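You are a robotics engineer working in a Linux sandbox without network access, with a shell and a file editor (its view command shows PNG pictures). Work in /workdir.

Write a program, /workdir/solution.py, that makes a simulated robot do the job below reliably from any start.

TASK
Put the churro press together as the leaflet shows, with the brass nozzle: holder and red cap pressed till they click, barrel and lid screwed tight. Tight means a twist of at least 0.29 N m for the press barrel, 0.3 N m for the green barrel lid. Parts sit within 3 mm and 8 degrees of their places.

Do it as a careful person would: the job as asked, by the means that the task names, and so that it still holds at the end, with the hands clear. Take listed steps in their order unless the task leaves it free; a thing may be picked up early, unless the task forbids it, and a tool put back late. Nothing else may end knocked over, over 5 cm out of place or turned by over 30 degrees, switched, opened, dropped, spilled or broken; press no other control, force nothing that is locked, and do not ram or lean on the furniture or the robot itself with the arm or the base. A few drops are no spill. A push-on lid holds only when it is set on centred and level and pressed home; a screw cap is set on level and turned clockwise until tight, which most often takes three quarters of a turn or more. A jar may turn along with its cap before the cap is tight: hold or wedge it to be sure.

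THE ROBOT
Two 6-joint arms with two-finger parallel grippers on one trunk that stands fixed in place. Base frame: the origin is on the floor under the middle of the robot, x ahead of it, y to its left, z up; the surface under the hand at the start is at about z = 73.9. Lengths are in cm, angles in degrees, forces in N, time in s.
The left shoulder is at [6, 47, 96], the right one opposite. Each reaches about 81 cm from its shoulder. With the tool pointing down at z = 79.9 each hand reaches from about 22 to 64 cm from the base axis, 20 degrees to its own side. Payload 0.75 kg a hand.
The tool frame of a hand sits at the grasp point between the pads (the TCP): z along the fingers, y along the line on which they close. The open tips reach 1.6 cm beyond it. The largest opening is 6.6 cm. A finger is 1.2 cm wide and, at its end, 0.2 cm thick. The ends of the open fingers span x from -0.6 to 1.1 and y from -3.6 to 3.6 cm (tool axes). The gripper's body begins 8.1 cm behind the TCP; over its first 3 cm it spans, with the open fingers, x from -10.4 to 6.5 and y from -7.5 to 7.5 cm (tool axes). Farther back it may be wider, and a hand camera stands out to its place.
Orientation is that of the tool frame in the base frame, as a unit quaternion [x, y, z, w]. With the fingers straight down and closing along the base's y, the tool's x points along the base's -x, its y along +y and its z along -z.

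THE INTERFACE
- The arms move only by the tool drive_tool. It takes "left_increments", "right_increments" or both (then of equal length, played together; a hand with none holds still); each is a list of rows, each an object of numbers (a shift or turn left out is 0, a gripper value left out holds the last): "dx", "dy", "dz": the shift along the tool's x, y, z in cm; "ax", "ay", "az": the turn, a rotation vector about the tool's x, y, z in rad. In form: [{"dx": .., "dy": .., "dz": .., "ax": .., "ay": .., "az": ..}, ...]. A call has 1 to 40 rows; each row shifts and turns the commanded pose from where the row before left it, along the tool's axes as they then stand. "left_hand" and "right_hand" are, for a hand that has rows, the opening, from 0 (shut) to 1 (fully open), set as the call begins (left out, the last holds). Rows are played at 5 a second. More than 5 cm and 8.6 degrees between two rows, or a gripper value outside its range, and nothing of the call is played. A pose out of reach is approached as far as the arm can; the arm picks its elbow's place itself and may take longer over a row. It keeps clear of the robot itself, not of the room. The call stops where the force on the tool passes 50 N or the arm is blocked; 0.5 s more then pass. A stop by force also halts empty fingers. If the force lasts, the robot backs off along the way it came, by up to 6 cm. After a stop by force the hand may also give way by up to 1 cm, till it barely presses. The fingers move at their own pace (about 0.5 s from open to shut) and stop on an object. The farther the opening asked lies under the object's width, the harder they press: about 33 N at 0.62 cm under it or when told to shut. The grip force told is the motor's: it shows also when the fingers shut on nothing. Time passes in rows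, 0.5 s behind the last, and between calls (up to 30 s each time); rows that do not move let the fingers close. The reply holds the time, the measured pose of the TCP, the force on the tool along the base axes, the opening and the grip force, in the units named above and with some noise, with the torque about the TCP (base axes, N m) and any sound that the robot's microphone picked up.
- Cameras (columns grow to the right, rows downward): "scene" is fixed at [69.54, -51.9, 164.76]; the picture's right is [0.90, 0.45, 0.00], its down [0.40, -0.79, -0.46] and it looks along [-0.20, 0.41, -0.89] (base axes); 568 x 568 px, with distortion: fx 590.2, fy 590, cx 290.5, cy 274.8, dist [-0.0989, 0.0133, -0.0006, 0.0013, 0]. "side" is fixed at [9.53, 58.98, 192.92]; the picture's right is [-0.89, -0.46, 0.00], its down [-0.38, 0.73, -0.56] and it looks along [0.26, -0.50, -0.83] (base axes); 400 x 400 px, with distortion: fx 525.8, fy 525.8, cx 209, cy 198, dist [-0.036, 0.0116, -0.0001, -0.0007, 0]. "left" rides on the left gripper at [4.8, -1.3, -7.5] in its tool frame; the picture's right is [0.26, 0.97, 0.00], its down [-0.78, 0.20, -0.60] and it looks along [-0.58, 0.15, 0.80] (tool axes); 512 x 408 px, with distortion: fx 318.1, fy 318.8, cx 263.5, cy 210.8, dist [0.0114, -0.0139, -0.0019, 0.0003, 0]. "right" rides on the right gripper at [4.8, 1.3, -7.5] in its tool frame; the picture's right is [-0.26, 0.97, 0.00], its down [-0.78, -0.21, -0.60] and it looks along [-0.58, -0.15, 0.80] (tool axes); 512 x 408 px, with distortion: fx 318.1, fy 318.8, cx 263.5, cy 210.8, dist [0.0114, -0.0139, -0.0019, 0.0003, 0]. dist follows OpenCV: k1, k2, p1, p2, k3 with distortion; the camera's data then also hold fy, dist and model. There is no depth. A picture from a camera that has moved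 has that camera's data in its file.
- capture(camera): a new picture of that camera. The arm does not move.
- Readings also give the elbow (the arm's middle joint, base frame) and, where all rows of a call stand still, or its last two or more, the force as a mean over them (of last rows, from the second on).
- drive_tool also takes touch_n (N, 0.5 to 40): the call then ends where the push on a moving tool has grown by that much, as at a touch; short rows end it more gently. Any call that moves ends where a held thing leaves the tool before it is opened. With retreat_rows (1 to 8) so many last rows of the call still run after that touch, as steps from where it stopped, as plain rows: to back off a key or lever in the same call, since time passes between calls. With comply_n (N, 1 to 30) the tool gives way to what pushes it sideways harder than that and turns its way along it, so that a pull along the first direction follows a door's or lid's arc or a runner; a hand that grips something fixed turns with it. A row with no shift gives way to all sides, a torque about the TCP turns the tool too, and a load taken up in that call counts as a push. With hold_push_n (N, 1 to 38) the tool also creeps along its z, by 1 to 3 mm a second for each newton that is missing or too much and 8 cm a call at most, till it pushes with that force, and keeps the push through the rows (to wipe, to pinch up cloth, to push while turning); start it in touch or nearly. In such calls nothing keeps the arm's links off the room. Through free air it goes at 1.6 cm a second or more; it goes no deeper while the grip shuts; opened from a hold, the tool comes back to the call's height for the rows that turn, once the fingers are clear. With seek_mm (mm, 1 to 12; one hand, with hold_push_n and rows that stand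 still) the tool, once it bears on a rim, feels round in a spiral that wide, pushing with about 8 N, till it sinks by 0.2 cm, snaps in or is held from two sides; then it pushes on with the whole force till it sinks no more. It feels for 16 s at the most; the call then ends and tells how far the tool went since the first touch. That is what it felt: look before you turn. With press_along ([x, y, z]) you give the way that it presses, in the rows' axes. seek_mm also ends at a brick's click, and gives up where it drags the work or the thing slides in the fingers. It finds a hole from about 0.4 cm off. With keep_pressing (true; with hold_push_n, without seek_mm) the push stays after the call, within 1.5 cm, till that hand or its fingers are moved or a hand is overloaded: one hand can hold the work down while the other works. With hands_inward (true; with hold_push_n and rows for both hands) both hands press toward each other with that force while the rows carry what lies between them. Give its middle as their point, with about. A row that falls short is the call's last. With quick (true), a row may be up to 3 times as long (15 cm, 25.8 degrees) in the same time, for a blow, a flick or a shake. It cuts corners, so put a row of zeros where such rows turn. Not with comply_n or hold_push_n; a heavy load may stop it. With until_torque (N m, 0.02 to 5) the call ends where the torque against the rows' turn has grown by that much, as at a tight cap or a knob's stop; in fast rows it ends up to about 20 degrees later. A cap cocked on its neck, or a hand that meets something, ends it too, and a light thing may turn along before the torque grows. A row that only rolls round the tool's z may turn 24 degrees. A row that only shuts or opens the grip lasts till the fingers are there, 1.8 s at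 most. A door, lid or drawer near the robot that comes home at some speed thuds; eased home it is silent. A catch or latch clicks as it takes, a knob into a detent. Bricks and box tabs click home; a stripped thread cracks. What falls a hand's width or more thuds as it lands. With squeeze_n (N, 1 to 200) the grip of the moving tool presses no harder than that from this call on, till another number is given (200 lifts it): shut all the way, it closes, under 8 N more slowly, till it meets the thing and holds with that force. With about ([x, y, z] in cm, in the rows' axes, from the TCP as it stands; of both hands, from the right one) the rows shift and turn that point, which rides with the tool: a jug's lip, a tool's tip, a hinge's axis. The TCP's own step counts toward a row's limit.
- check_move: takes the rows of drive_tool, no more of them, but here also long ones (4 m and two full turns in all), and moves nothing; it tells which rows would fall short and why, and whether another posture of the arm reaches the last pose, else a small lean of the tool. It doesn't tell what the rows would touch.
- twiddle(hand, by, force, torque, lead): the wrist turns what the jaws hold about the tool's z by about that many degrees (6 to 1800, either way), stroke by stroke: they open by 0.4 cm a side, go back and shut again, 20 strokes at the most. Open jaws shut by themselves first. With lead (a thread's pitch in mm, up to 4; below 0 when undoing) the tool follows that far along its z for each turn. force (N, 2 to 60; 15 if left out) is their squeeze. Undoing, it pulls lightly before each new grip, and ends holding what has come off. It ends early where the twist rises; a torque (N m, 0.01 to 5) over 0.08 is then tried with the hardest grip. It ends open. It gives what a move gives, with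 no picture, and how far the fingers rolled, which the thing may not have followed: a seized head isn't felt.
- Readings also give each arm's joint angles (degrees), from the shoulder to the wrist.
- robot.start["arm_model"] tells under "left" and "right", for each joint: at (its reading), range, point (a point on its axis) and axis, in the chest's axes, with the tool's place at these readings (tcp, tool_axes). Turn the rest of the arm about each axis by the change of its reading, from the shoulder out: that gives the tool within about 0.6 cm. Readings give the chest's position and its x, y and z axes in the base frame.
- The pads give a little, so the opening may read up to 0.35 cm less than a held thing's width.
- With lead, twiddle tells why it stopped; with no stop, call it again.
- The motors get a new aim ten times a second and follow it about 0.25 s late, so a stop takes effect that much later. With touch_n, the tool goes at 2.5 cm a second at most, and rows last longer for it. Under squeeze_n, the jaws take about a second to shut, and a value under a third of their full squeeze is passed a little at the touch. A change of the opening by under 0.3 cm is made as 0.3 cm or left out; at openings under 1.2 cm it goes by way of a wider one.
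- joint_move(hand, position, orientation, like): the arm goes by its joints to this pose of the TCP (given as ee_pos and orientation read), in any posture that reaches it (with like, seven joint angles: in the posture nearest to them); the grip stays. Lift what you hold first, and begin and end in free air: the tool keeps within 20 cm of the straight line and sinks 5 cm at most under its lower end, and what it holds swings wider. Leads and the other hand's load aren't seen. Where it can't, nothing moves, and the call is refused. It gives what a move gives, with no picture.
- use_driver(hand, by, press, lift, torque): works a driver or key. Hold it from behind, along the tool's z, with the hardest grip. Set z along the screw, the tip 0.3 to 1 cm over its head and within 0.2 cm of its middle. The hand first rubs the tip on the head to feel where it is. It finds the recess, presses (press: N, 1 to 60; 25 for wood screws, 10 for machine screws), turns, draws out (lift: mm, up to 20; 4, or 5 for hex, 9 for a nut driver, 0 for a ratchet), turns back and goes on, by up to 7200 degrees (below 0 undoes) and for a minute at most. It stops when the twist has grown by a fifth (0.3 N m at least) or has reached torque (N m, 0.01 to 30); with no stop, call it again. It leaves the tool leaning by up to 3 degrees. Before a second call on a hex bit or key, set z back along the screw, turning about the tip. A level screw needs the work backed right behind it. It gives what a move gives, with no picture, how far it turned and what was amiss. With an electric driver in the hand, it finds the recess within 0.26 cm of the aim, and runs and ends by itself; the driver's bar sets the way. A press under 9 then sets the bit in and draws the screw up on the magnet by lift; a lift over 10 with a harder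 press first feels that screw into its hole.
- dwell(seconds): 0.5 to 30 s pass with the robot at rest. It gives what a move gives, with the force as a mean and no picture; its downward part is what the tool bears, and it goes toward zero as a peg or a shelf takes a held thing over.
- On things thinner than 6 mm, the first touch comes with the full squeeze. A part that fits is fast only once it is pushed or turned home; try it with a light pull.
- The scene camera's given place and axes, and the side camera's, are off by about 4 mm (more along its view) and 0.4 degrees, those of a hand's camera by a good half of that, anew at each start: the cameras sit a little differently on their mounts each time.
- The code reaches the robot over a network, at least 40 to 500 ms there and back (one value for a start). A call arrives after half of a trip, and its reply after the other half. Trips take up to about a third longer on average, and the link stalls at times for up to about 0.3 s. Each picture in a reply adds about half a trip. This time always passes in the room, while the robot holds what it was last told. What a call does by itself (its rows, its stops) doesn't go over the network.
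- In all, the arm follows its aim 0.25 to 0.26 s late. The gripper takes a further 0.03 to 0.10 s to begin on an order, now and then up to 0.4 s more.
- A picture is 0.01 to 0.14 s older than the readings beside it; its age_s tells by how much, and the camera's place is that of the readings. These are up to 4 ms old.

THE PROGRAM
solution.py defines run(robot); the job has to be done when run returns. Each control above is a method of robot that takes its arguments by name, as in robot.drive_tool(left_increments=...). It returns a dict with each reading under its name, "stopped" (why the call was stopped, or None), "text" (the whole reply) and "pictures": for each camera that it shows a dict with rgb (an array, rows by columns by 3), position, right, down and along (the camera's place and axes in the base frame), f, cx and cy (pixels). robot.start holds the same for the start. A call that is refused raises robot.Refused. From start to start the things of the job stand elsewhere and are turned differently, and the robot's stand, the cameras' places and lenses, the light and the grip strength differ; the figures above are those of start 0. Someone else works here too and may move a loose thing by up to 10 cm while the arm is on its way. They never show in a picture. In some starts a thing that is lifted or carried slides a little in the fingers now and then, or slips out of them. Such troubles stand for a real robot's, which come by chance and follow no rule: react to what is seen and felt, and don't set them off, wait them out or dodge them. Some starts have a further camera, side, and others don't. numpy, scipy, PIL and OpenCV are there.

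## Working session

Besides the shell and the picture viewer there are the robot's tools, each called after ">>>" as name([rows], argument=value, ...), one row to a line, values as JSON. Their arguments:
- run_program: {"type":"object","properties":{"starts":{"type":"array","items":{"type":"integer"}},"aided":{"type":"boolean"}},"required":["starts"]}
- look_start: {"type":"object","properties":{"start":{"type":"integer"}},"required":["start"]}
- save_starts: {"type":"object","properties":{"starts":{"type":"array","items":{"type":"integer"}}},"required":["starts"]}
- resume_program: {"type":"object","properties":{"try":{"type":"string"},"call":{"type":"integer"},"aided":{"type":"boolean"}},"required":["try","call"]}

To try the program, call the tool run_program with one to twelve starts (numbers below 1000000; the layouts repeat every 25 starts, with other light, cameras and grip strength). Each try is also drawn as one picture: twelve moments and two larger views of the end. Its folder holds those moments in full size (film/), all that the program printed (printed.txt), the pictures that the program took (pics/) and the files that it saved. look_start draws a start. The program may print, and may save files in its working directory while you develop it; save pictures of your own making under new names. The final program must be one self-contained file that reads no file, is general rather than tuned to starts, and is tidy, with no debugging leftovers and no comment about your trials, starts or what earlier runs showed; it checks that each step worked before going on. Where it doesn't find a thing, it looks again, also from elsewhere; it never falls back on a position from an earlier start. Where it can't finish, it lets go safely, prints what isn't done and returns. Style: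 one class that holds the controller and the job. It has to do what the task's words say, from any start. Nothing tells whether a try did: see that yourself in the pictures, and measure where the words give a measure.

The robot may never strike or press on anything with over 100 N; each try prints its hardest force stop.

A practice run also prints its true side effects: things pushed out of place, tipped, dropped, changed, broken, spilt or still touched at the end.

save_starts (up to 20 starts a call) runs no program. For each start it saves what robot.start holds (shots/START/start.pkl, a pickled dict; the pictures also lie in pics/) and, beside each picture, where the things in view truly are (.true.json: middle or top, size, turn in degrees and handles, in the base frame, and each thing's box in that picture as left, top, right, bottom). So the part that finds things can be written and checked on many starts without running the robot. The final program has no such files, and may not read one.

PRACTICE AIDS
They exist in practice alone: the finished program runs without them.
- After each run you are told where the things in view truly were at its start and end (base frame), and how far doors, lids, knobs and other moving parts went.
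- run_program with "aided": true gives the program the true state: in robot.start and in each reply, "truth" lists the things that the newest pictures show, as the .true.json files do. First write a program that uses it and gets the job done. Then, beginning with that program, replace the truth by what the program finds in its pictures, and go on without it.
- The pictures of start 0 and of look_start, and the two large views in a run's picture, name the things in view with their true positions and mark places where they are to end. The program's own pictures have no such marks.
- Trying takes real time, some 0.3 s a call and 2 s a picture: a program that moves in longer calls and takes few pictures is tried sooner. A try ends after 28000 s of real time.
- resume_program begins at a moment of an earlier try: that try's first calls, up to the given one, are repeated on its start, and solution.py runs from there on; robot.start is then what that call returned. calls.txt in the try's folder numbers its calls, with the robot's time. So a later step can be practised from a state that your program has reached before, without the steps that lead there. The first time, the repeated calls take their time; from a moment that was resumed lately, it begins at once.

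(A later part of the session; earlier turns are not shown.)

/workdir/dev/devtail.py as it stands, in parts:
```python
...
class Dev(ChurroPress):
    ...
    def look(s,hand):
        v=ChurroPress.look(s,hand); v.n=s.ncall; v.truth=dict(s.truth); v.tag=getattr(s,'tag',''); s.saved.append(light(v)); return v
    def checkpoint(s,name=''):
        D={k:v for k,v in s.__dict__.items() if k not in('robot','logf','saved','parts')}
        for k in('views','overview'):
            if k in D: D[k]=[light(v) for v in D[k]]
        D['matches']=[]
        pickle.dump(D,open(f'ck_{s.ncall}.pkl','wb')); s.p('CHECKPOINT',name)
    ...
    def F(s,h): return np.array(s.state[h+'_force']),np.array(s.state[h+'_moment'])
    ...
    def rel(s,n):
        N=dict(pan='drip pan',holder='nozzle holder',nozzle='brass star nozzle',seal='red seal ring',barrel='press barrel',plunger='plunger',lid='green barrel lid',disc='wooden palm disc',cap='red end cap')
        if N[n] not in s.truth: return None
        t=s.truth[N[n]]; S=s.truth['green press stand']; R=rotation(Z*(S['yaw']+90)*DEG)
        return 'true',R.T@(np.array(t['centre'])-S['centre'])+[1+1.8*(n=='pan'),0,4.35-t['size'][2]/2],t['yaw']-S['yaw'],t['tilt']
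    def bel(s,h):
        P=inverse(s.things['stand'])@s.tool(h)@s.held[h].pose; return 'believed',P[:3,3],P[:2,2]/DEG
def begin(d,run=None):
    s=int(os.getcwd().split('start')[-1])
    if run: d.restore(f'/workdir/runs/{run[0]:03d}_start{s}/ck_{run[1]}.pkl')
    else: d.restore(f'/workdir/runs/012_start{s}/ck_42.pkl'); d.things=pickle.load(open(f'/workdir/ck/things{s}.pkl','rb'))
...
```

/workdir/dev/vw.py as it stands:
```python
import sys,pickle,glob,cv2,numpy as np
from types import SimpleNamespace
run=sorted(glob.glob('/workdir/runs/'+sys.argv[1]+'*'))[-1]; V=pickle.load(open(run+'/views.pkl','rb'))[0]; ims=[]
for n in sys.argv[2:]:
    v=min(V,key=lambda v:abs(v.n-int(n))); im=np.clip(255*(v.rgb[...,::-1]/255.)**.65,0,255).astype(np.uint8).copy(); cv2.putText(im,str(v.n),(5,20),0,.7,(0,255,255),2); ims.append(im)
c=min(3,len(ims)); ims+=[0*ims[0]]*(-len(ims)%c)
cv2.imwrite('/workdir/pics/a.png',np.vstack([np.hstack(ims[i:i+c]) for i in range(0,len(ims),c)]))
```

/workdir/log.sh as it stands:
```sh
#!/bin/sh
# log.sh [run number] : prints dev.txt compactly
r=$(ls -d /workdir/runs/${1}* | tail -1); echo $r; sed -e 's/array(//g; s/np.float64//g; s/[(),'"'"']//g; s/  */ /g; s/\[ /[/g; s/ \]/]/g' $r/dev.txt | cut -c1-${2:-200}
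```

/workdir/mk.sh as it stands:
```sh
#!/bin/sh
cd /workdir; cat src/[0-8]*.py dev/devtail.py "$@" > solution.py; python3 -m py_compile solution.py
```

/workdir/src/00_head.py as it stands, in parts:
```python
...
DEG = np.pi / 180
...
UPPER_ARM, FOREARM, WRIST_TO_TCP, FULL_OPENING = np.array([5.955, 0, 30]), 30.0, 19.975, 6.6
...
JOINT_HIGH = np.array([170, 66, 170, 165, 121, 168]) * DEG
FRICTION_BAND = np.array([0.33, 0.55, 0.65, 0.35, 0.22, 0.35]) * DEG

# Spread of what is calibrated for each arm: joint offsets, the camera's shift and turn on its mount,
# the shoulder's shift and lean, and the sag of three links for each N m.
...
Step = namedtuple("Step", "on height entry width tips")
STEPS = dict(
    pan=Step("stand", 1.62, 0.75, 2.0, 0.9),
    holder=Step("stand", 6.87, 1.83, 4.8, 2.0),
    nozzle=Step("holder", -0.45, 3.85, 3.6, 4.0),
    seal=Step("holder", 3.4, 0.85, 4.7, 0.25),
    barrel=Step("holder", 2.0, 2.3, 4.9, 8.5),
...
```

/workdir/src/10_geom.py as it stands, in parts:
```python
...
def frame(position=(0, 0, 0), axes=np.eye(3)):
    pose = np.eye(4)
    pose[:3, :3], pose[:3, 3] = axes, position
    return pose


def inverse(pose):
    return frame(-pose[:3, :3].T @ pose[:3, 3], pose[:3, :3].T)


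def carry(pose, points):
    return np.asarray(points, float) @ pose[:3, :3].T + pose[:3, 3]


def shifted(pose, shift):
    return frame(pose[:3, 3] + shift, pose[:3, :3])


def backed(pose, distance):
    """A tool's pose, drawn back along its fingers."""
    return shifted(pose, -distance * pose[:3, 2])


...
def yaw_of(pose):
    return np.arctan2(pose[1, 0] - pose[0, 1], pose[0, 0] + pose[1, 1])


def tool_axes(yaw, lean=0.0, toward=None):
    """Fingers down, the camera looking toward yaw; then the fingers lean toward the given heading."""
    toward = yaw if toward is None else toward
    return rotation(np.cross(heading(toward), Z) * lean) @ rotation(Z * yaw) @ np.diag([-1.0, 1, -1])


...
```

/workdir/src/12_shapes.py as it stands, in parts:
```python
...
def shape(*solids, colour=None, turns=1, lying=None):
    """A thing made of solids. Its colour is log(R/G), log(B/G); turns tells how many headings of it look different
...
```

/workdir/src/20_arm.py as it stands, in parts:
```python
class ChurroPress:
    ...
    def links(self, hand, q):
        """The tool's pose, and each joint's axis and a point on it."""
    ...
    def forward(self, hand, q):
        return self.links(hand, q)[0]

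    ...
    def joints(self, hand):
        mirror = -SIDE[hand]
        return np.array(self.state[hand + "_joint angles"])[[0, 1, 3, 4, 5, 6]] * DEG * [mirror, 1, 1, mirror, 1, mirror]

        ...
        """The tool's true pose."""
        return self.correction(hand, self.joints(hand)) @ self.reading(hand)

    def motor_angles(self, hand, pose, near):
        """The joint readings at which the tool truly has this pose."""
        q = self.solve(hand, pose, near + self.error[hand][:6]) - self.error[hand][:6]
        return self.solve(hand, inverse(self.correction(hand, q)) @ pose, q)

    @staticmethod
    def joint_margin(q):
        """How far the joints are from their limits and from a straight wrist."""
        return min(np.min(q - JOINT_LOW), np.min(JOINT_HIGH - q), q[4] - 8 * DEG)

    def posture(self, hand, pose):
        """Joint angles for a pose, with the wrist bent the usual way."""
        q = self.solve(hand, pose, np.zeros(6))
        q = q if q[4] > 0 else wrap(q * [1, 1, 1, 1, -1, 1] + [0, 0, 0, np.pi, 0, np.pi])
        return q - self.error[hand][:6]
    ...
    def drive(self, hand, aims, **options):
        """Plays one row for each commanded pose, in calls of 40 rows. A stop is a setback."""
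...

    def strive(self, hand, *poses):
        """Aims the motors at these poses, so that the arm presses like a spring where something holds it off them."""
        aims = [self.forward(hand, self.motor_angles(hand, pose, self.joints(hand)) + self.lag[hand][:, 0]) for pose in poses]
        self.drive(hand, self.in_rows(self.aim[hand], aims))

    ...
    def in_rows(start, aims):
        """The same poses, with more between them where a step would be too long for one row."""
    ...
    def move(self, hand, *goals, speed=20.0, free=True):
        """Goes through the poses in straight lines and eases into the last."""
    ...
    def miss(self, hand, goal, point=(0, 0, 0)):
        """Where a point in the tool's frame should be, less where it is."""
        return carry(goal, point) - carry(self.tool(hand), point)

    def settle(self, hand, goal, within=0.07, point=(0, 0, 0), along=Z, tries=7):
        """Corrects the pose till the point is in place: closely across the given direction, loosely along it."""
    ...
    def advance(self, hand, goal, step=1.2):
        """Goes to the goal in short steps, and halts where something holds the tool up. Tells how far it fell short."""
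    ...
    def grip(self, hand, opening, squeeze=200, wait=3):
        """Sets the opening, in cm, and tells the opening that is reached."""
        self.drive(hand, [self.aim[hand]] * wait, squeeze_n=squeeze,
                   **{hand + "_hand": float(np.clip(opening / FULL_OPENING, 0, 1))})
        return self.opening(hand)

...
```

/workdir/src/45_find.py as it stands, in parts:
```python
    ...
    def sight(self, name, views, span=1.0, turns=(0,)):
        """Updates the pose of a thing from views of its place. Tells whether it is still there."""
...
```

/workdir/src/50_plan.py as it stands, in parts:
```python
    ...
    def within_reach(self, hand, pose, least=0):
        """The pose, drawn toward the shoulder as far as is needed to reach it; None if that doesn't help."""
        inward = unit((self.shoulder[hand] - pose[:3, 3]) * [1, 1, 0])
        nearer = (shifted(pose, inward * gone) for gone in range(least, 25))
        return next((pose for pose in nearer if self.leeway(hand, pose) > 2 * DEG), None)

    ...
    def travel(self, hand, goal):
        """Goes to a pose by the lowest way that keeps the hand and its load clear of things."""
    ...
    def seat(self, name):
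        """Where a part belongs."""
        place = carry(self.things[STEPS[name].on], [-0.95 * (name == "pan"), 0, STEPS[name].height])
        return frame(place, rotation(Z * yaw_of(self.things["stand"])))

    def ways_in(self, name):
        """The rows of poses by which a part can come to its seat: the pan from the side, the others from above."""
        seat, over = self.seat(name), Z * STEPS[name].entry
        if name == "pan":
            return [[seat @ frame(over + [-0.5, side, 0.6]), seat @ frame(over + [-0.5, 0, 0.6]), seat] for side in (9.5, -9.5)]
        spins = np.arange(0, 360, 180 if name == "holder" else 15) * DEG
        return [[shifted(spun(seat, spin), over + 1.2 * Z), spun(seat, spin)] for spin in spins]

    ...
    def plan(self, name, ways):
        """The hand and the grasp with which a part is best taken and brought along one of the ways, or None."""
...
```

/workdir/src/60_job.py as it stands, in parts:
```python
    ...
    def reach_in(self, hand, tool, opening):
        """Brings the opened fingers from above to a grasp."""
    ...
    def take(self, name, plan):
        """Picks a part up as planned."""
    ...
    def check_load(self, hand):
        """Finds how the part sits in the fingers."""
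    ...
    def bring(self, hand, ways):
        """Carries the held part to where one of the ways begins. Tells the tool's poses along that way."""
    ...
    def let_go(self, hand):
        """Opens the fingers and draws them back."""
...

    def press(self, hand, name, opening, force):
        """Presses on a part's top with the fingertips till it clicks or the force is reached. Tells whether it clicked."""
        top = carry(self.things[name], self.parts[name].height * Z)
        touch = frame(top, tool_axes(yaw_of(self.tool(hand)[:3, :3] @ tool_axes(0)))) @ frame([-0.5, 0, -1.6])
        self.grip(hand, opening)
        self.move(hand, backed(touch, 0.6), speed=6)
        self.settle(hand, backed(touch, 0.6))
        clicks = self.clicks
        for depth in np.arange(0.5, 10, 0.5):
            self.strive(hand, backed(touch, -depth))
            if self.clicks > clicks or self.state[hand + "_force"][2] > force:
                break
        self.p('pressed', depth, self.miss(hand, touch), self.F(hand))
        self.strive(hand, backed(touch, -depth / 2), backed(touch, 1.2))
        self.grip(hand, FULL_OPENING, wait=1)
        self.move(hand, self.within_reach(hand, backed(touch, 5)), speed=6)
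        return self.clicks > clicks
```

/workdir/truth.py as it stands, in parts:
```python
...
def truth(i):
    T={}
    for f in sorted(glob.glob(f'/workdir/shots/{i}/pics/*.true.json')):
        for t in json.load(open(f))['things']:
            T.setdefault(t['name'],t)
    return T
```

View /workdir/pics/a.png

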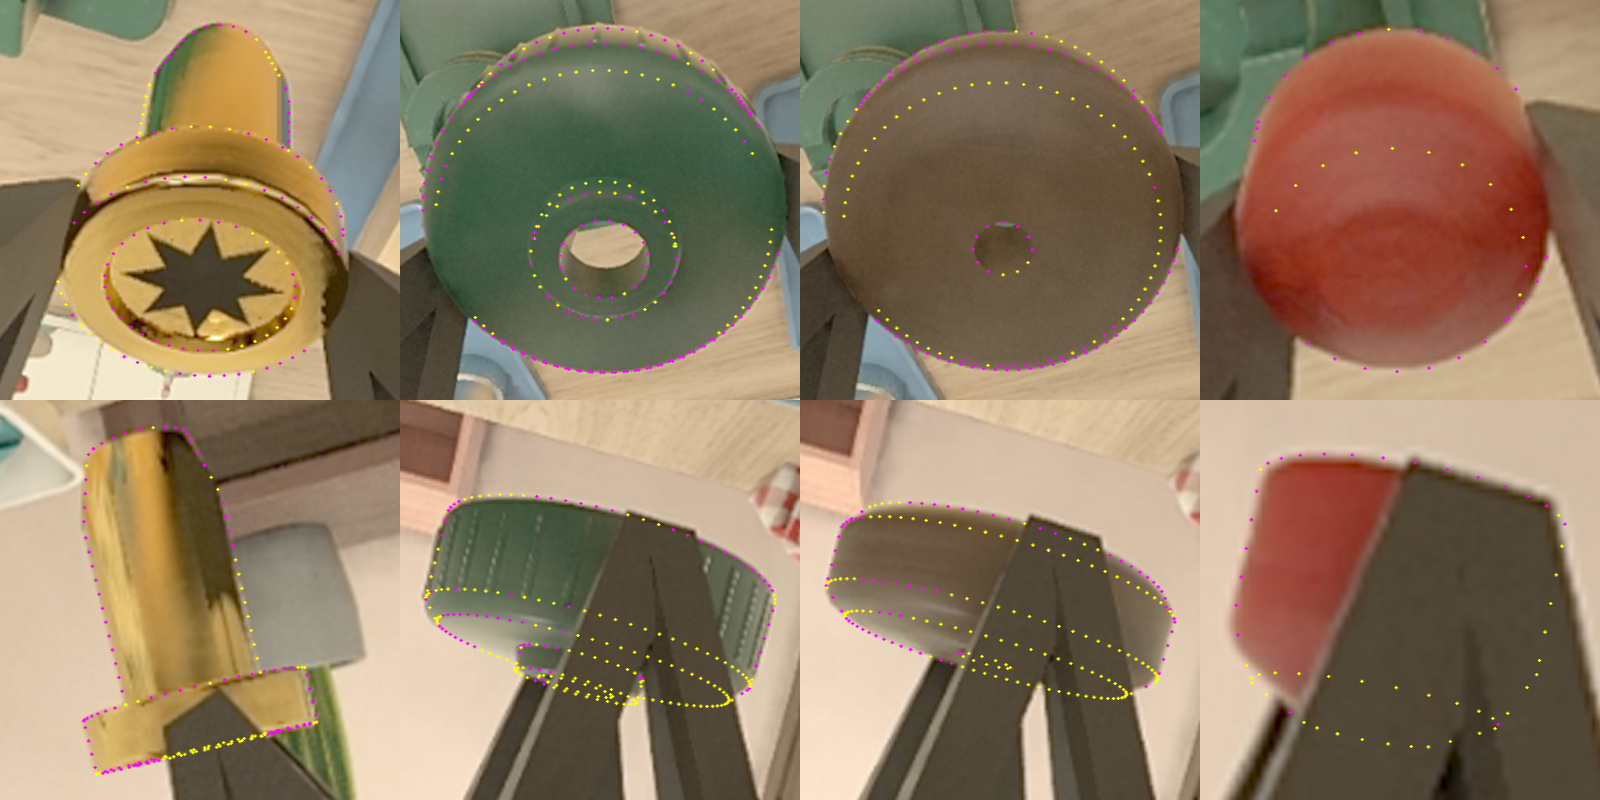

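```bash
cd /workdir && python3 - <<'E'
p='src/20_arm.py'; s=open(p).read()
a=s.index("    def strive("); b=s.index("    @staticmethod\n    def in_rows")
s=s[:a]+'''    def strive(self, hand, *poses, push=0.0):
        """Aims the motors at these poses, and as much farther as makes the tool push down with about so many N.

        The arm acts like a spring where something holds it off them."""
        q, aims = self.joints(hand), []
        for pose in poses:
            q = self.motor_angles(hand, pose, q)
            tool, axes, points = self.links(hand, q)
            torques = -0.01 * push * np.cross(axes, tool[:3, 3] - points)[:, 2]
            aims.append(self.forward(hand, q + self.lag[hand][:, 0] + torques / STIFFNESS))
        self.drive(hand, self.in_rows(self.aim[hand], aims))

'''+s[b:]
open(p,'w').write(s)
p='src/00_head.py'; s=open(p).read()
s=s.replace("0.22, 0.35]) * DEG\n","0.22, 0.35]) * DEG\nSTIFFNESS = np.array([100, 250, 250, 50, 50, 50])  # N m for each radian\n").replace('holder=Step("stand", 6.87, 1.83, 4.8, 2.0)','holder=Step("stand", 6.87, 1.83, 4.8, 2.3)')
open(p,'w').write(s)
p='src/60_job.py'; s=open(p).read()
s=s[:s.index("    def press(")]+'''    def push_home(self, hand, home):
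        """Pushes the tool down to a pose, ever harder, till something clicks. Tells whether it did."""
        clicks = self.clicks
        for push in range(4, 64, 4):
            self.strive(hand, home, push=push)
            self.p('push', push, self.miss(hand, home), *self.F(hand))
            if self.clicks > clicks or np.linalg.norm(self.state[hand + "_force"]) > 41:
                break
        self.strive(hand, self.tool(hand))
        return self.clicks > clicks

    def press(self, hand, name, opening):
        """Presses on a part's top with the fingertips. Tells whether it clicked."""
        top = carry(self.seat(name), self.parts[name].height * Z)
        home = frame(top, tool_axes(yaw_of(self.tool(hand)[:3, :3] @ tool_axes(0)))) @ frame([-0.5, 0, -1.6])
        self.grip(hand, opening)
        self.move(hand, backed(home, 1.8), speed=6)
        self.settle(hand, backed(home, 1.8))
        self.advance(hand, home, 0.7)
        clicked = self.push_home(hand, home)
        self.move(hand, self.within_reach(hand, backed(home, 5)), speed=6)
        self.grip(hand, FULL_OPENING, wait=1)
        return clicked
'''
open(p,'w').write(s)
E
cat > dev/e16.py <<'E'
def experiment(d):
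    begin(d,(15,173)); h='right'; n='holder'; d.clicks=0
    d.let_go(h); d.p(d.rel(n)); d.p(d.press(h,n,3.5),d.rel(n)); d.things[n]=d.seat(n)
    n='nozzle'; h=d.take(n,d.plan(n,d.ways_in(n))); W=d.bring(h,d.ways_in(n)); pt=d.held[h].pose[:3,3]
    o=shifted(W[-1],(STEPS[n].entry+.35)*Z); d.move(h,o,speed=3); d.settle(h,o,.08,pt)
    d.p(d.advance(h,W[-1]),d.bel(h),d.F(h),d.rel(n))
    d.let_go(h); d.sight(n,[d.look(h)]); d.p(d.rel(n),(inverse(d.things['stand'])@d.things[n])[:3,3])
    n='seal'; p=d.plan(n,d.ways_in(n)); h=p.hand; d.travel(h,backed(d.things[n]@p.grasp,6.5)); d.checkpoint()
    for w in (4.3,4.15,4.0):
        d.sight(n,[d.look(h)]); G=d.things[n]@p.grasp; d.reach_in(h,G,6); d.grip(h,5.2,wait=1); d.p(w,d.grip(h,w),d.state[h+'_grip_force'],d.truth['red seal ring']['size'])
        d.move(h,shifted(G,2*Z),speed=3); d.look(h); d.p(d.rel(n)); d.move(h,G,speed=3); d.grip(h,6.6); d.move(h,backed(G,6.5))
E
./mk.sh dev/e16.py
```

```text
(no output)
```

>>> resume_program(try="runs/015_start22", call=173, aided=true)

```text
start 22: the program ran to its end; ended at 414 s after 99 calls; force stops 0; side effects: none; picture: runs/019_start22/film.png
truly, at the start (base frame, cm): green press stand middle [49.3, 13.4, 79.3], turned -81.0 degrees; drip pan middle [48.7, 44.2, 77.0], turned -88.0 degrees; brass star nozzle middle [56.8, 30.6, 78.0], turned 49.0 degrees; red seal ring middle [40.3, 38.8, 76.0], turned -88.0 degrees; plunger middle [54.5, -13.5, 82.4], turned -33.0 degrees; wooden palm disc middle [58.0, -20.4, 76.4], turned -81.0 degrees; nozzle holder middle [41.8, -3.4, 77.3], turned 53.0 degrees; press barrel middle [52.8, -7.6, 78.3], turned -120.0 degrees; green barrel lid middle [46.2, -16.0, 76.6], turned 78.0 degrees; red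 end cap middle [44.0, -25.8, 76.4], turned 178.0 degrees; plain steel nozzle middle [44.4, 30.7, 78.1], turned -88.0 degrees; nozzle tray middle [47.2, 37.3, 77.3], turned -88.0 degrees; plunger tray middle [51.2, -12.5, 75.6], turned -81.0 degrees; churro press leaflet middle [76.7, 16.4, 88.2], turned -91.0 degrees
truly, at the end (base frame, cm): green press stand middle [29.9, -0.3, 79.3], turned -91.0 degrees; drip pan middle [26.1, -0.2, 78.0], turned -91.0 degrees; brass star nozzle middle [28.8, -0.3, 83.7], turned 1.0 degrees; red seal ring middle [40.2, 38.8, 76.0], turned -75.0 degrees; plunger middle [54.6, -13.5, 82.4], turned -33.0 degrees; wooden palm disc middle [58.1, -20.5, 76.4], turned -82.0 degrees; nozzle holder middle [28.9, -0.3, 83.5], turned 88.0 degrees; press barrel middle [53.0, -7.7, 78.3], turned -121.0 degrees; green barrel lid middle [46.3, -16.0, 76.6], turned 78.0 degrees; red end cap middle [44.0, -25.8, 76.4], turned 178.0 degrees; plain steel nozzle middle [44.4, 30.7, 78.1], turned -88.0 degrees; nozzle tray middle [47.2, 37.3, 77.3], turned -88.0 degrees; small teal t-shirt middle [56.7, 62.7, 78.8], its own corners (two of the hem, then the upper outer ends) [[50.1, 62.3, 75.5], [54.8, 62.8, 75.5], [60.4, 53.9, 76.2], [51.8, 67.5, 75.5]], the middle of its top edge [65.9, 60.8, 75.5], 18% lying open; white washing tub middle [56.6, 61.9, 77.5], turned -88.0 degrees; churro press leaflet middle [76.7, 16.4, 88.2], turned -91.0 degrees; red napkin middle [59.7, -40.9, 77.5], its own corners [[51.1, -34.9, 75.0], [52.2, -45.3, 75.0], [59.9, -50.6, 72.8], [70.3, -33.0, 75.1]], 29% lying open
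```

```bash
cd /workdir; ./log.sh 0 300
```

```text
/workdir/runs/019_start22
[178 283s] true [-0.1 -0.12 7.75] 179.0 3
[190 297s] push 4 [-0.07 -0.09 -0.66] [2.8 3.5 5.8] [-0.15 0.12 -0.01]
[191 298s] push 8 [-0.09 -0.07 -0.61] [2.3 5.7 9.9] [-0.09 0.04 0.05]
[192 299s] push 12 [-0.08 -0.07 -0.59] [2.1 3.9 13.] [-0.17 0.13 -0.03]
[193 300s] push 16 [-0.08 -0.06 -0.44] [2.9 6.8 16.8] [-0.16 0.09 0.01]
[194 300s] push 20 [-0.08 -0.06 -0.39] [-1.3 -3.1 18.9] [0.16 0.01 -0.01]
[195 301s] push 24 [-0.06 -0.07 -0.38] [1.2 0.3 22.4] [-0.18 0.07 0.03]
[196 302s] >> drive_tool {} [heard: snap]
[196 302s] push 28 [-0.06 -0.05 0.04] [0.2 0. 22.3] [-0.07 0.09 -0.05]
[199 306s] True true [0. -0.02 6.85] 179.0 0
[199 306s] TAKE nozzle left 0.0
[202 314s] sight nozzle 0.54 0.39 0.63 [-0.18 -0.12 -0.1] [0.06 0.03 1.]
[208 324s] width 3.49 32.4 [0.01 -0.01 -0.04]
[210 326s] load nozzle 0.52 0.34 0.62 [0.07 0.12 5.89] [-0.2 0.12 0.25] [0.07 -0.66 -0.]
[210 326s] bring 0.28
[212 333s] load nozzle 0.48 0.34 0.65 [0.13 0.02 6.14] [0.06 -0.1 0.25] [-0.06 0.34 -0.]
[219 342s] 0.03 believed [0.08 -0.07 6.44] [-0.17 0.32] [1.4 -1.5 3.6] [0.12 0.07 -0.07] true [-0.1 -0.02 6.9] 95.0 1
[225 349s] sight nozzle 0.56 0.4 0.6 [-0.13 0.09 -0.14] [0.01 0. 1.]
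[225 349s] true [-0.1 -0.02 6.4] 92.0 0 [-0.05 0.02 6.31]
[226 354s] CHECKPOINT 
[227 354s] sight seal 0.79 0.59 0.68 [0.08 -0. -0.15] [-0. 0. 1.]
[239 368s] 4.3 4.31 0.1 [4.7 4.7 0.9]
[241 370s] true [10.81 39.38 0.6] 5.0 0
[245 376s] sight seal 0.79 0.6 0.62 [0.07 0.04 -0.01] [-0. 0. 1.]
[252 386s] 4.15 4.16 0.4 [4.7 4.7 0.9]
[254 388s] true [10.82 39.28 0.6] 10.0 0
[258 394s] sight seal 0.8 0.6 0.67 [-0.02 -0.06 -0.01] [-0. 0. 1.]
[267 406s] 4.0 4.0 1.7 [4.7 4.7 0.9]
[269 408s] true [10.62 39.27 0.6] 15.0 0
```

```bash
cd /workdir; python3 dev/vw.py 019 241 254 269; grep -n "" runs/019_start22/moves.txt | tail -12 | cut -c1-70; cut -c1-200 runs/019_start22/calls.txt | tail -3; ls runs/016_start22/film/; python3 - <<'E'
import cv2,numpy as np
a=cv2.imread('/workdir/pics/a.png'); b=cv2.imread('/workdir/runs/016_start22/film.png'); print(b.shape)
b=cv2.resize(b,None,fx=a.shape[1]/b.shape[1],fy=a.shape[1]/b.shape[1]); cv2.imwrite('/workdir/pics/a.png',np.vstack([a,b[-560:]]))
E
```

```text
44:253 l [-0.01 -0.14  2.06] -> [ 0.06  0.07 -0.13] 1 [ 0.19  0.11  0.
45:255 l [ 0.06  0.07 -2.13] -> [ 0.07  0.03 -0.58] 1 [ 0.18  0.77  0.
46:257 l [0.08 0.02 5.88] -> [ 0.04 -0.15  0.17] 1 [ 0.18  0.63 -0.07 
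47:260 l [-0.05 -0.19 -3.9 ] -> [-0.17 -0.05  0.36] 1 [ 0.25  0.02  0.
48:261 l [-0.17 -0.05  0.36] -> [ 0.1  -0.12 -0.29] 1 [ 0.24  0.37 -0.
49:262 l [ 0.1  -0.12 -0.29] -> [-0.08 -0.04  0.17] 1 [ 0.24  0.21  0.
50:263 l [-0.04 -0.02 -1.02] -> [0.02 0.01 0.05] 0 [ 0.24  0.21  0.03 
51:264 l [-0.01 -0.   -0.96] -> [-0.07 -0.   -0.03] 0 [ 0.24  0.21  0.
52:265 l [-0.07 -0.   -0.33] -> [ 0.07 -0.05  0.04] 1 [ 0.25  0.13  0.
53:268 l [ 0.02 -0.    2.04] -> [ 0.02  0.   -0.05] 1 [ 0.25  0.13  0.
54:270 l [ 0.02  0.   -2.05] -> [-0.08  0.07 -0.61] 1 [ 0.25  0.76  0.
55:272 l [-0.08  0.05  5.84] -> [-0.05 -0.02  0.39] 1 [ 0.23  0.26  0.
270 409.9 s drive_tool
271 412.1 s drive_tool
272 413.8 s drive_tool
00_144s.png
01_154s.png
02_177s.png
03_188s.png
04_209s.png
05_220s.png
06_246s.png
07_262s.png
08_297s.png
09_317s.png
10_354s.png
11_354s.png
(1000, 1280, 3)
```

View /workdir/pics/a.png

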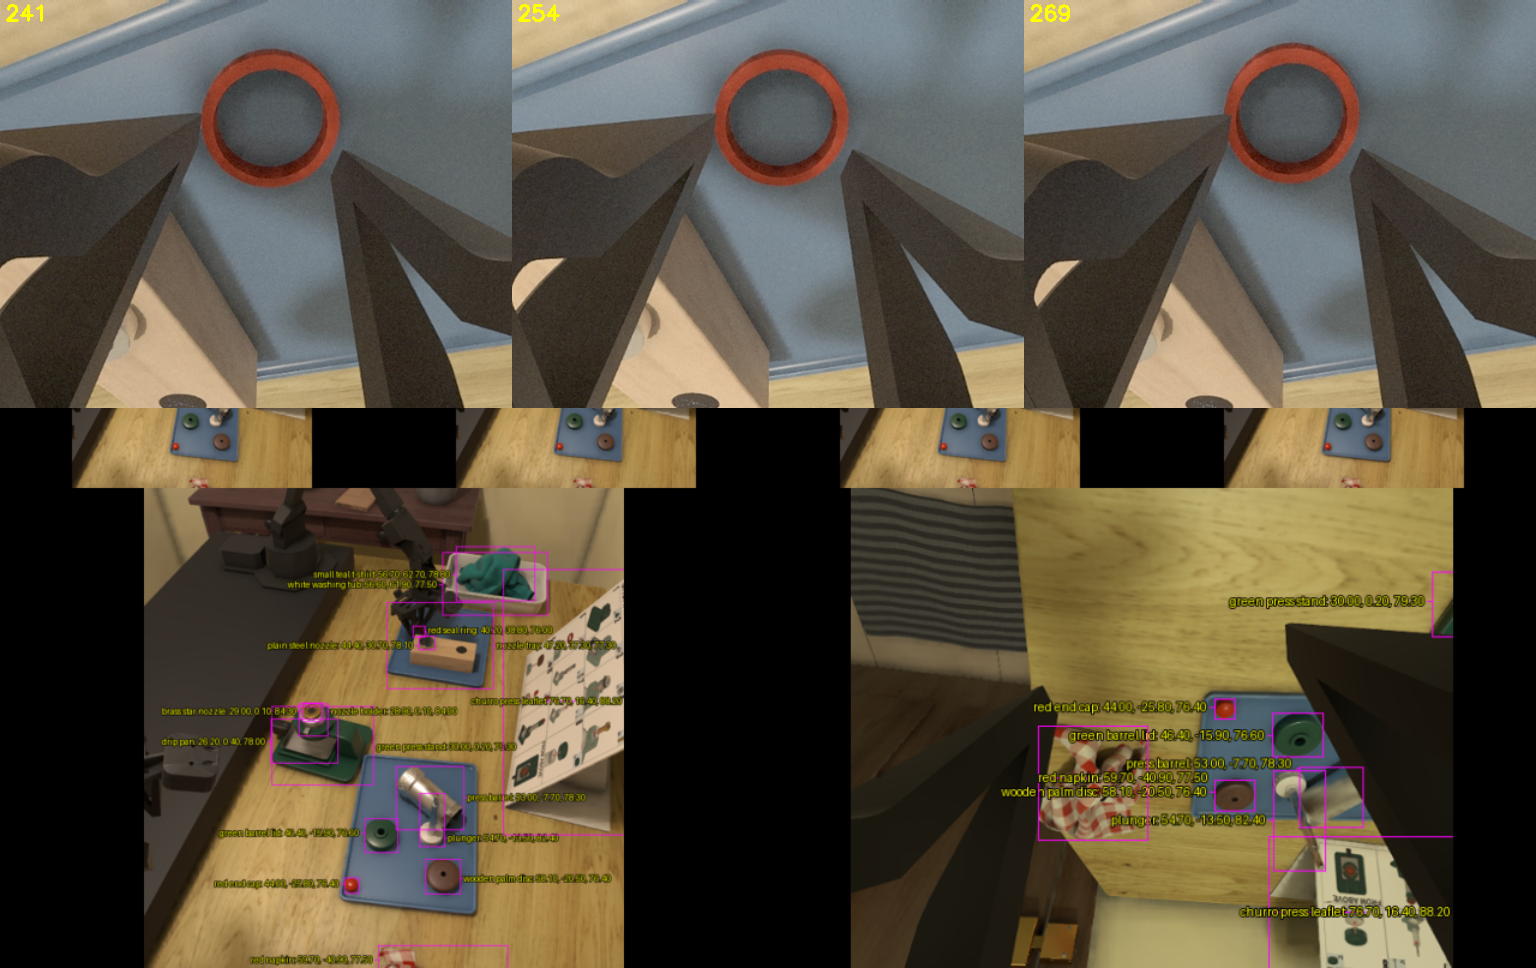

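```bash
cd /workdir; cat > dev/e17.py <<'E'
def experiment(d):
    begin(d,(19,226)); n='seal'; p=d.plan(n,d.ways_in(n)); h=p.hand
    d.sight(n,[d.look(h)]); G=shifted(d.things[n]@p.grasp,.22*Z)@frame([-.15,2.12,0]); d.reach_in(h,G,1.8); d.p(d.grip(h,0,wait=5),d.state[h+'_grip_force'])
    d.held[h]=SimpleNamespace(name=n,pose=inverse(d.tool(h))@d.things.pop(n)); d.p(d.held[h].pose[:3,3])
    d.move(h,shifted(G,3*Z),speed=3); d.check_load(h); d.p(d.rel(n))
    W=d.bring(h,d.ways_in(n)); pt=d.held[h].pose[:3,3]
    o=shifted(W[-1],(STEPS[n].entry+.35)*Z); d.move(h,o,speed=3); d.settle(h,o,.04,pt); d.look(h); d.p(d.rel(n),d.bel(h)); d.checkpoint()
    d.p(d.advance(h,shifted(W[-1],.3*Z)),d.bel(h),d.F(h),d.rel(n)); d.look(h)
    d.p(d.grip(h,1.2),d.rel(n)); d.things[n]=d.seat(n); d.held[h]=None; d.move(h,backed(d.tool(h),2),speed=3); d.grip(h,6.6); d.move(h,backed(d.tool(h),4))
    d.sight(n,[d.look(h)]); d.p(d.rel(n),(inverse(d.things['stand'])@d.things[n])[:3,3]); d.checkpoint()
E
./mk.sh dev/e17.py
```

```text
(no output)
```

>>> resume_program(try="runs/019_start22", call=226, aided=true)

```text
start 22: the program ran to its end; ended at 397 s after 30 calls; force stops 0; side effects: none; picture: runs/020_start22/film.png
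truly, at the start (base frame, cm): green press stand middle [49.3, 13.4, 79.3], turned -81.0 degrees; drip pan middle [48.7, 44.2, 77.0], turned -88.0 degrees; brass star nozzle middle [56.8, 30.6, 78.0], turned 49.0 degrees; red seal ring middle [40.3, 38.8, 76.0], turned -88.0 degrees; plunger middle [54.5, -13.5, 82.4], turned -33.0 degrees; wooden palm disc middle [58.0, -20.4, 76.4], turned -81.0 degrees; nozzle holder middle [41.8, -3.4, 77.3], turned 53.0 degrees; press barrel middle [52.8, -7.6, 78.3], turned -120.0 degrees; green barrel lid middle [46.2, -16.0, 76.6], turned 78.0 degrees; red end cap middle [44.0, -25.8, 76.4], turned 178.0 degrees; plain steel nozzle middle [44.4, 30.7, 78.1], turned -88.0 degrees; nozzle tray middle [47.2, 37.3, 77.3], turned -88.0 degrees; plunger tray middle [51.2, -12.5, 75.6], turned -81.0 degrees; churro press leaflet middle [76.7, 16.4, 88.2], turned -91.0 degrees
truly, at the end (base frame, cm): green press stand middle [29.9, -0.3, 79.3], turned -91.0 degrees; drip pan middle [26.1, -0.2, 78.0], turned -91.0 degrees; brass star nozzle middle [28.8, -0.3, 83.7], turned 1.0 degrees; red seal ring middle [28.9, -0.3, 85.6], turned 141.0 degrees; plunger middle [54.6, -13.5, 82.4], turned -33.0 degrees; wooden palm disc middle [58.1, -20.5, 76.4], turned -82.0 degrees; nozzle holder middle [28.9, -0.3, 83.5], turned 88.0 degrees; press barrel middle [53.0, -7.7, 78.3], turned -121.0 degrees; green barrel lid middle [46.3, -16.0, 76.6], turned 78.0 degrees; red end cap middle [44.0, -25.8, 76.4], turned 178.0 degrees; plunger tray middle [51.4, -12.6, 75.6], turned -82.0 degrees; plain steel nozzle middle [44.4, 30.7, 78.1], turned -88.0 degrees; red napkin middle [59.7, -40.9, 77.5], its own corners [[51.1, -34.9, 75.0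], [52.2, -45.3, 75.0], [59.9, -50.6, 72.8], [70.3, -33.0, 75.1]], 29% lying open
```

```bash
cd /workdir; ./log.sh 0 300; python3 dev/vw.py 020 $(grep -E "load|sight" runs/020_start22/dev.txt | tail -3 | sed 's/^.\([0-9]*\) .*/\1/')
```

```text
/workdir/runs/020_start22
[227 354s] sight seal 0.8 0.61 0.69 [0.06 -0.01 -0.15] [-0. 0. 1.]
[235 368s] 0.41 32.7
[235 368s] [0.54 -2. 2.12]
[237 370s] load seal 0.7 0.45 0.61 [0.3 -2.1 2.14] [-0.24 -0.09 0.02] [0.27 -1.25 -0.]
[237 370s] true [10.81 39.38 3.5] 7.0 0
[237 370s] bring 53.75
[240 381s] load seal 0.6 0.38 0.51 [0.27 -2.08 2.2] [-0.03 0.01 0.06] [0.13 0.65 -0.]
[249 389s] true [0. -0.12 11.5] 231.0 2 believed [0.06 -0.07 11.33] [-0.39 0.08]
[249 389s] CHECKPOINT 
[250 390s] 0.02 believed [0.01 0.03 10.59] [0.07 0.14] [0.6 -2.9 2.4] [0.15 -0.01 0.05] true [0. -0.02 10.7] 232.0 1
[252 392s] 1.21 true [0. -0.02 10.2] 232.0 0
[256 397s] sight seal 0.73 0.57 0.7 [0.06 0.09 -0.08] [0. -0. 1.]
[256 397s] true [0. -0.02 10.2] 232.0 0 [0.05 0.09 10.19]
[256 397s] CHECKPOINT 
```

View /workdir/pics/a.png

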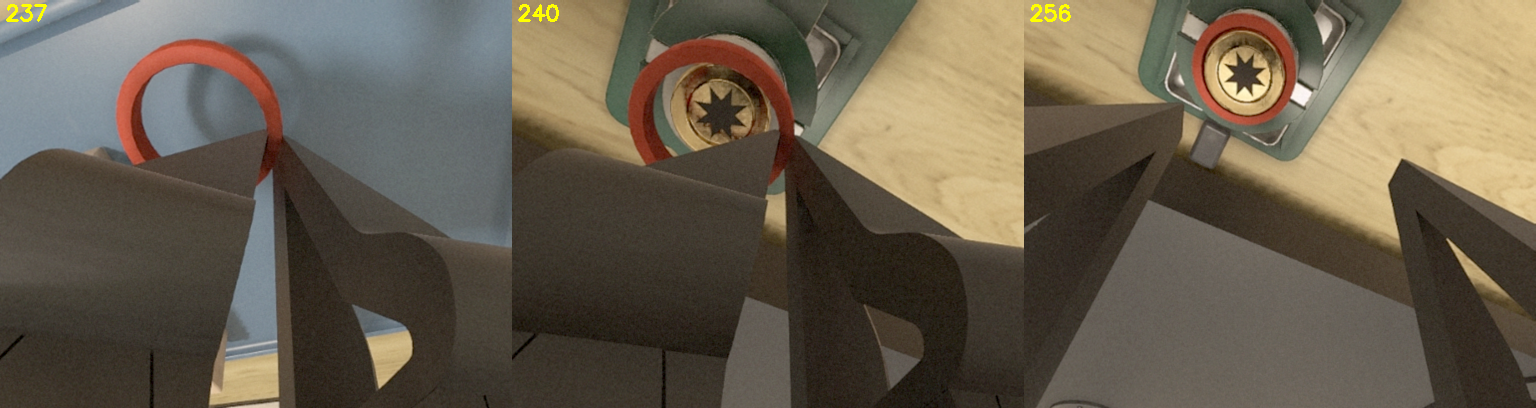

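```bash
cd /workdir && ls && ls src dev && wc -l src/* && cat mk.sh log.sh && cat src/00_head.py src/10_geom.py
```

```text
__pycache__
ck
dev
log.sh
mk.sh
pics
runs
shots
solution.py
src
start0
truth.py
dev:
ba.py
base.py
cal.py
cal0.pkl
cal18.pkl
cal7.pkl
devtail.py
e1.py
e10.py
e11.py
e12.py
e13.py
e14.py
e15.py
e16.py
e17.py
e2.py
e3.py
e4.py
e5.py
e6.py
e7.py
e8.py
e9.py
errfit.py
findtest.py
kin.py
meas.py
mkthings.py
mont.py
off.py
plantest.py
prof.py
vw.py

src:
00_head.py
10_geom.py
12_shapes.py
14_parts.py
20_arm.py
30_calib.py
40_fit.py
45_find.py
50_plan.py
60_job.py
   42 src/00_head.py
   72 src/10_geom.py
   85 src/12_shapes.py
   63 src/14_parts.py
  233 src/20_arm.py
  139 src/30_calib.py
  127 src/40_fit.py
   97 src/45_find.py
  170 src/50_plan.py
  137 src/60_job.py
 1165 total
#!/bin/sh
cd /workdir; cat src/[0-8]*.py dev/devtail.py "$@" > solution.py; python3 -m py_compile solution.py
#!/bin/sh
# log.sh [run number] : prints dev.txt compactly
r=$(ls -d /workdir/runs/${1}* | tail -1); echo $r; sed -e 's/array(//g; s/np.float64//g; s/[(),'"'"']//g; s/  */ /g; s/\[ /[/g; s/ \]/]/g' $r/dev.txt | cut -c1-${2:-200}
"""Puts the churro press together. Lengths are in cm, angles in radians, poses are 4x4 matrices."""
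import itertools
from collections import namedtuple
from types import SimpleNamespace

import cv2
import numpy as np
from scipy.spatial.transform import Rotation

DEG = np.pi / 180
X, Y, Z = np.eye(3)
HANDS = ("left", "right")
OTHER = {"left": "right", "right": "left"}
SIDE = {"left": 1, "right": -1}

# The arm: link lengths, joint ranges, and the band of friction within which a joint doesn't follow its motor.
UPPER_ARM, FOREARM, WRIST_TO_TCP, FULL_OPENING = np.array([5.955, 0, 30]), 30.0, 19.975, 6.6
JOINT_LOW = np.array([-170, -100, 17, -165, -100, -168]) * DEG
JOINT_HIGH = np.array([170, 66, 170, 165, 121, 168]) * DEG
FRICTION_BAND = np.array([0.33, 0.55, 0.65, 0.35, 0.22, 0.35]) * DEG
STIFFNESS = np.array([100, 250, 250, 50, 50, 50])  # N m for each radian

# Spread of what is calibrated for each arm: joint offsets, the camera's shift and turn on its mount,
# the shoulder's shift and lean, and the sag of three links for each N m.
ERROR_SPREAD = np.r_[[2.5 * DEG] * 6, [0.25] * 3, [0.3 * DEG] * 3, [0.06] * 3, [0.1 * DEG] * 2, [0.1 * DEG] * 3]

TRAY_FLOOR = 0.6
SITE = np.array([29.5, -2.5])  # Both hands reach this place from straight above, up to the press's height.

# The leaflet's steps. A part sits on another, so high over that one's underside, and first meets the press so far above
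# its seat. It is gripped where it has this width, with the fingertips at this level.
Step = namedtuple("Step", "on height entry width tips")
STEPS = dict(
    pan=Step("stand", 1.62, 0.75, 2.0, 0.9),
    holder=Step("stand", 6.87, 1.83, 4.8, 2.3),
    nozzle=Step("holder", -0.45, 3.85, 3.6, 4.0),
    seal=Step("holder", 3.4, 0.85, 4.7, 0.25),
    barrel=Step("holder", 2.0, 2.3, 4.9, 8.5),
    plunger=Step("holder", 4.3, 9.2, 1.2, 9.6),
    lid=Step("barrel", 10.2, 5.8, 5.75, 0.25),
    disc=Step("plunger", 11.3, 2.4, 5.6, 0.25),
    cap=Step("plunger", 12.9, 0.8, 2.2, 0.25))


def unit(v):
    v = np.asarray(v, float)
    return v / np.maximum(np.linalg.norm(v, axis=-1, keepdims=True), 1e-12)


def rotation(vector):
    return cv2.Rodrigues(np.asarray(vector, float))[0]


def rotation_vector(matrix):
    return Rotation.from_matrix(matrix).as_rotvec()


def turn_onto(a, b):
    """The least rotation that takes the unit vector a to b."""
    axis = np.cross(a, b)
    return rotation(unit(axis if np.linalg.norm(axis) > 1e-9 else np.cross(a, [0.6, 0.8, 0.01])) * angle_between(a, b))


def angle_between(a, b):
    return np.arctan2(np.linalg.norm(np.cross(a, b)), np.dot(a, b))


def wrap(angle):
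    return (angle + np.pi) % (2 * np.pi) - np.pi


def heading(angle):
    return np.array([np.cos(angle), np.sin(angle), 0])


def frame(position=(0, 0, 0), axes=np.eye(3)):
    pose = np.eye(4)
    pose[:3, :3], pose[:3, 3] = axes, position
    return pose


def inverse(pose):
    return frame(-pose[:3, :3].T @ pose[:3, 3], pose[:3, :3].T)


def carry(pose, points):
    return np.asarray(points, float) @ pose[:3, :3].T + pose[:3, 3]


def shifted(pose, shift):
    return frame(pose[:3, 3] + shift, pose[:3, :3])


def backed(pose, distance):
    """A tool's pose, drawn back along its fingers."""
    return shifted(pose, -distance * pose[:3, 2])


def spun(pose, angle):
    return pose @ frame(axes=rotation(Z * angle))


def yaw_of(pose):
    return np.arctan2(pose[1, 0] - pose[0, 1], pose[0, 0] + pose[1, 1])


def tool_axes(yaw, lean=0.0, toward=None):
    """Fingers down, the camera looking toward yaw; then the fingers lean toward the given heading."""
    toward = yaw if toward is None else toward
    return rotation(np.cross(heading(toward), Z) * lean) @ rotation(Z * yaw) @ np.diag([-1.0, 1, -1])


class Setback(Exception):
    """A step didn't go as planned."""
```

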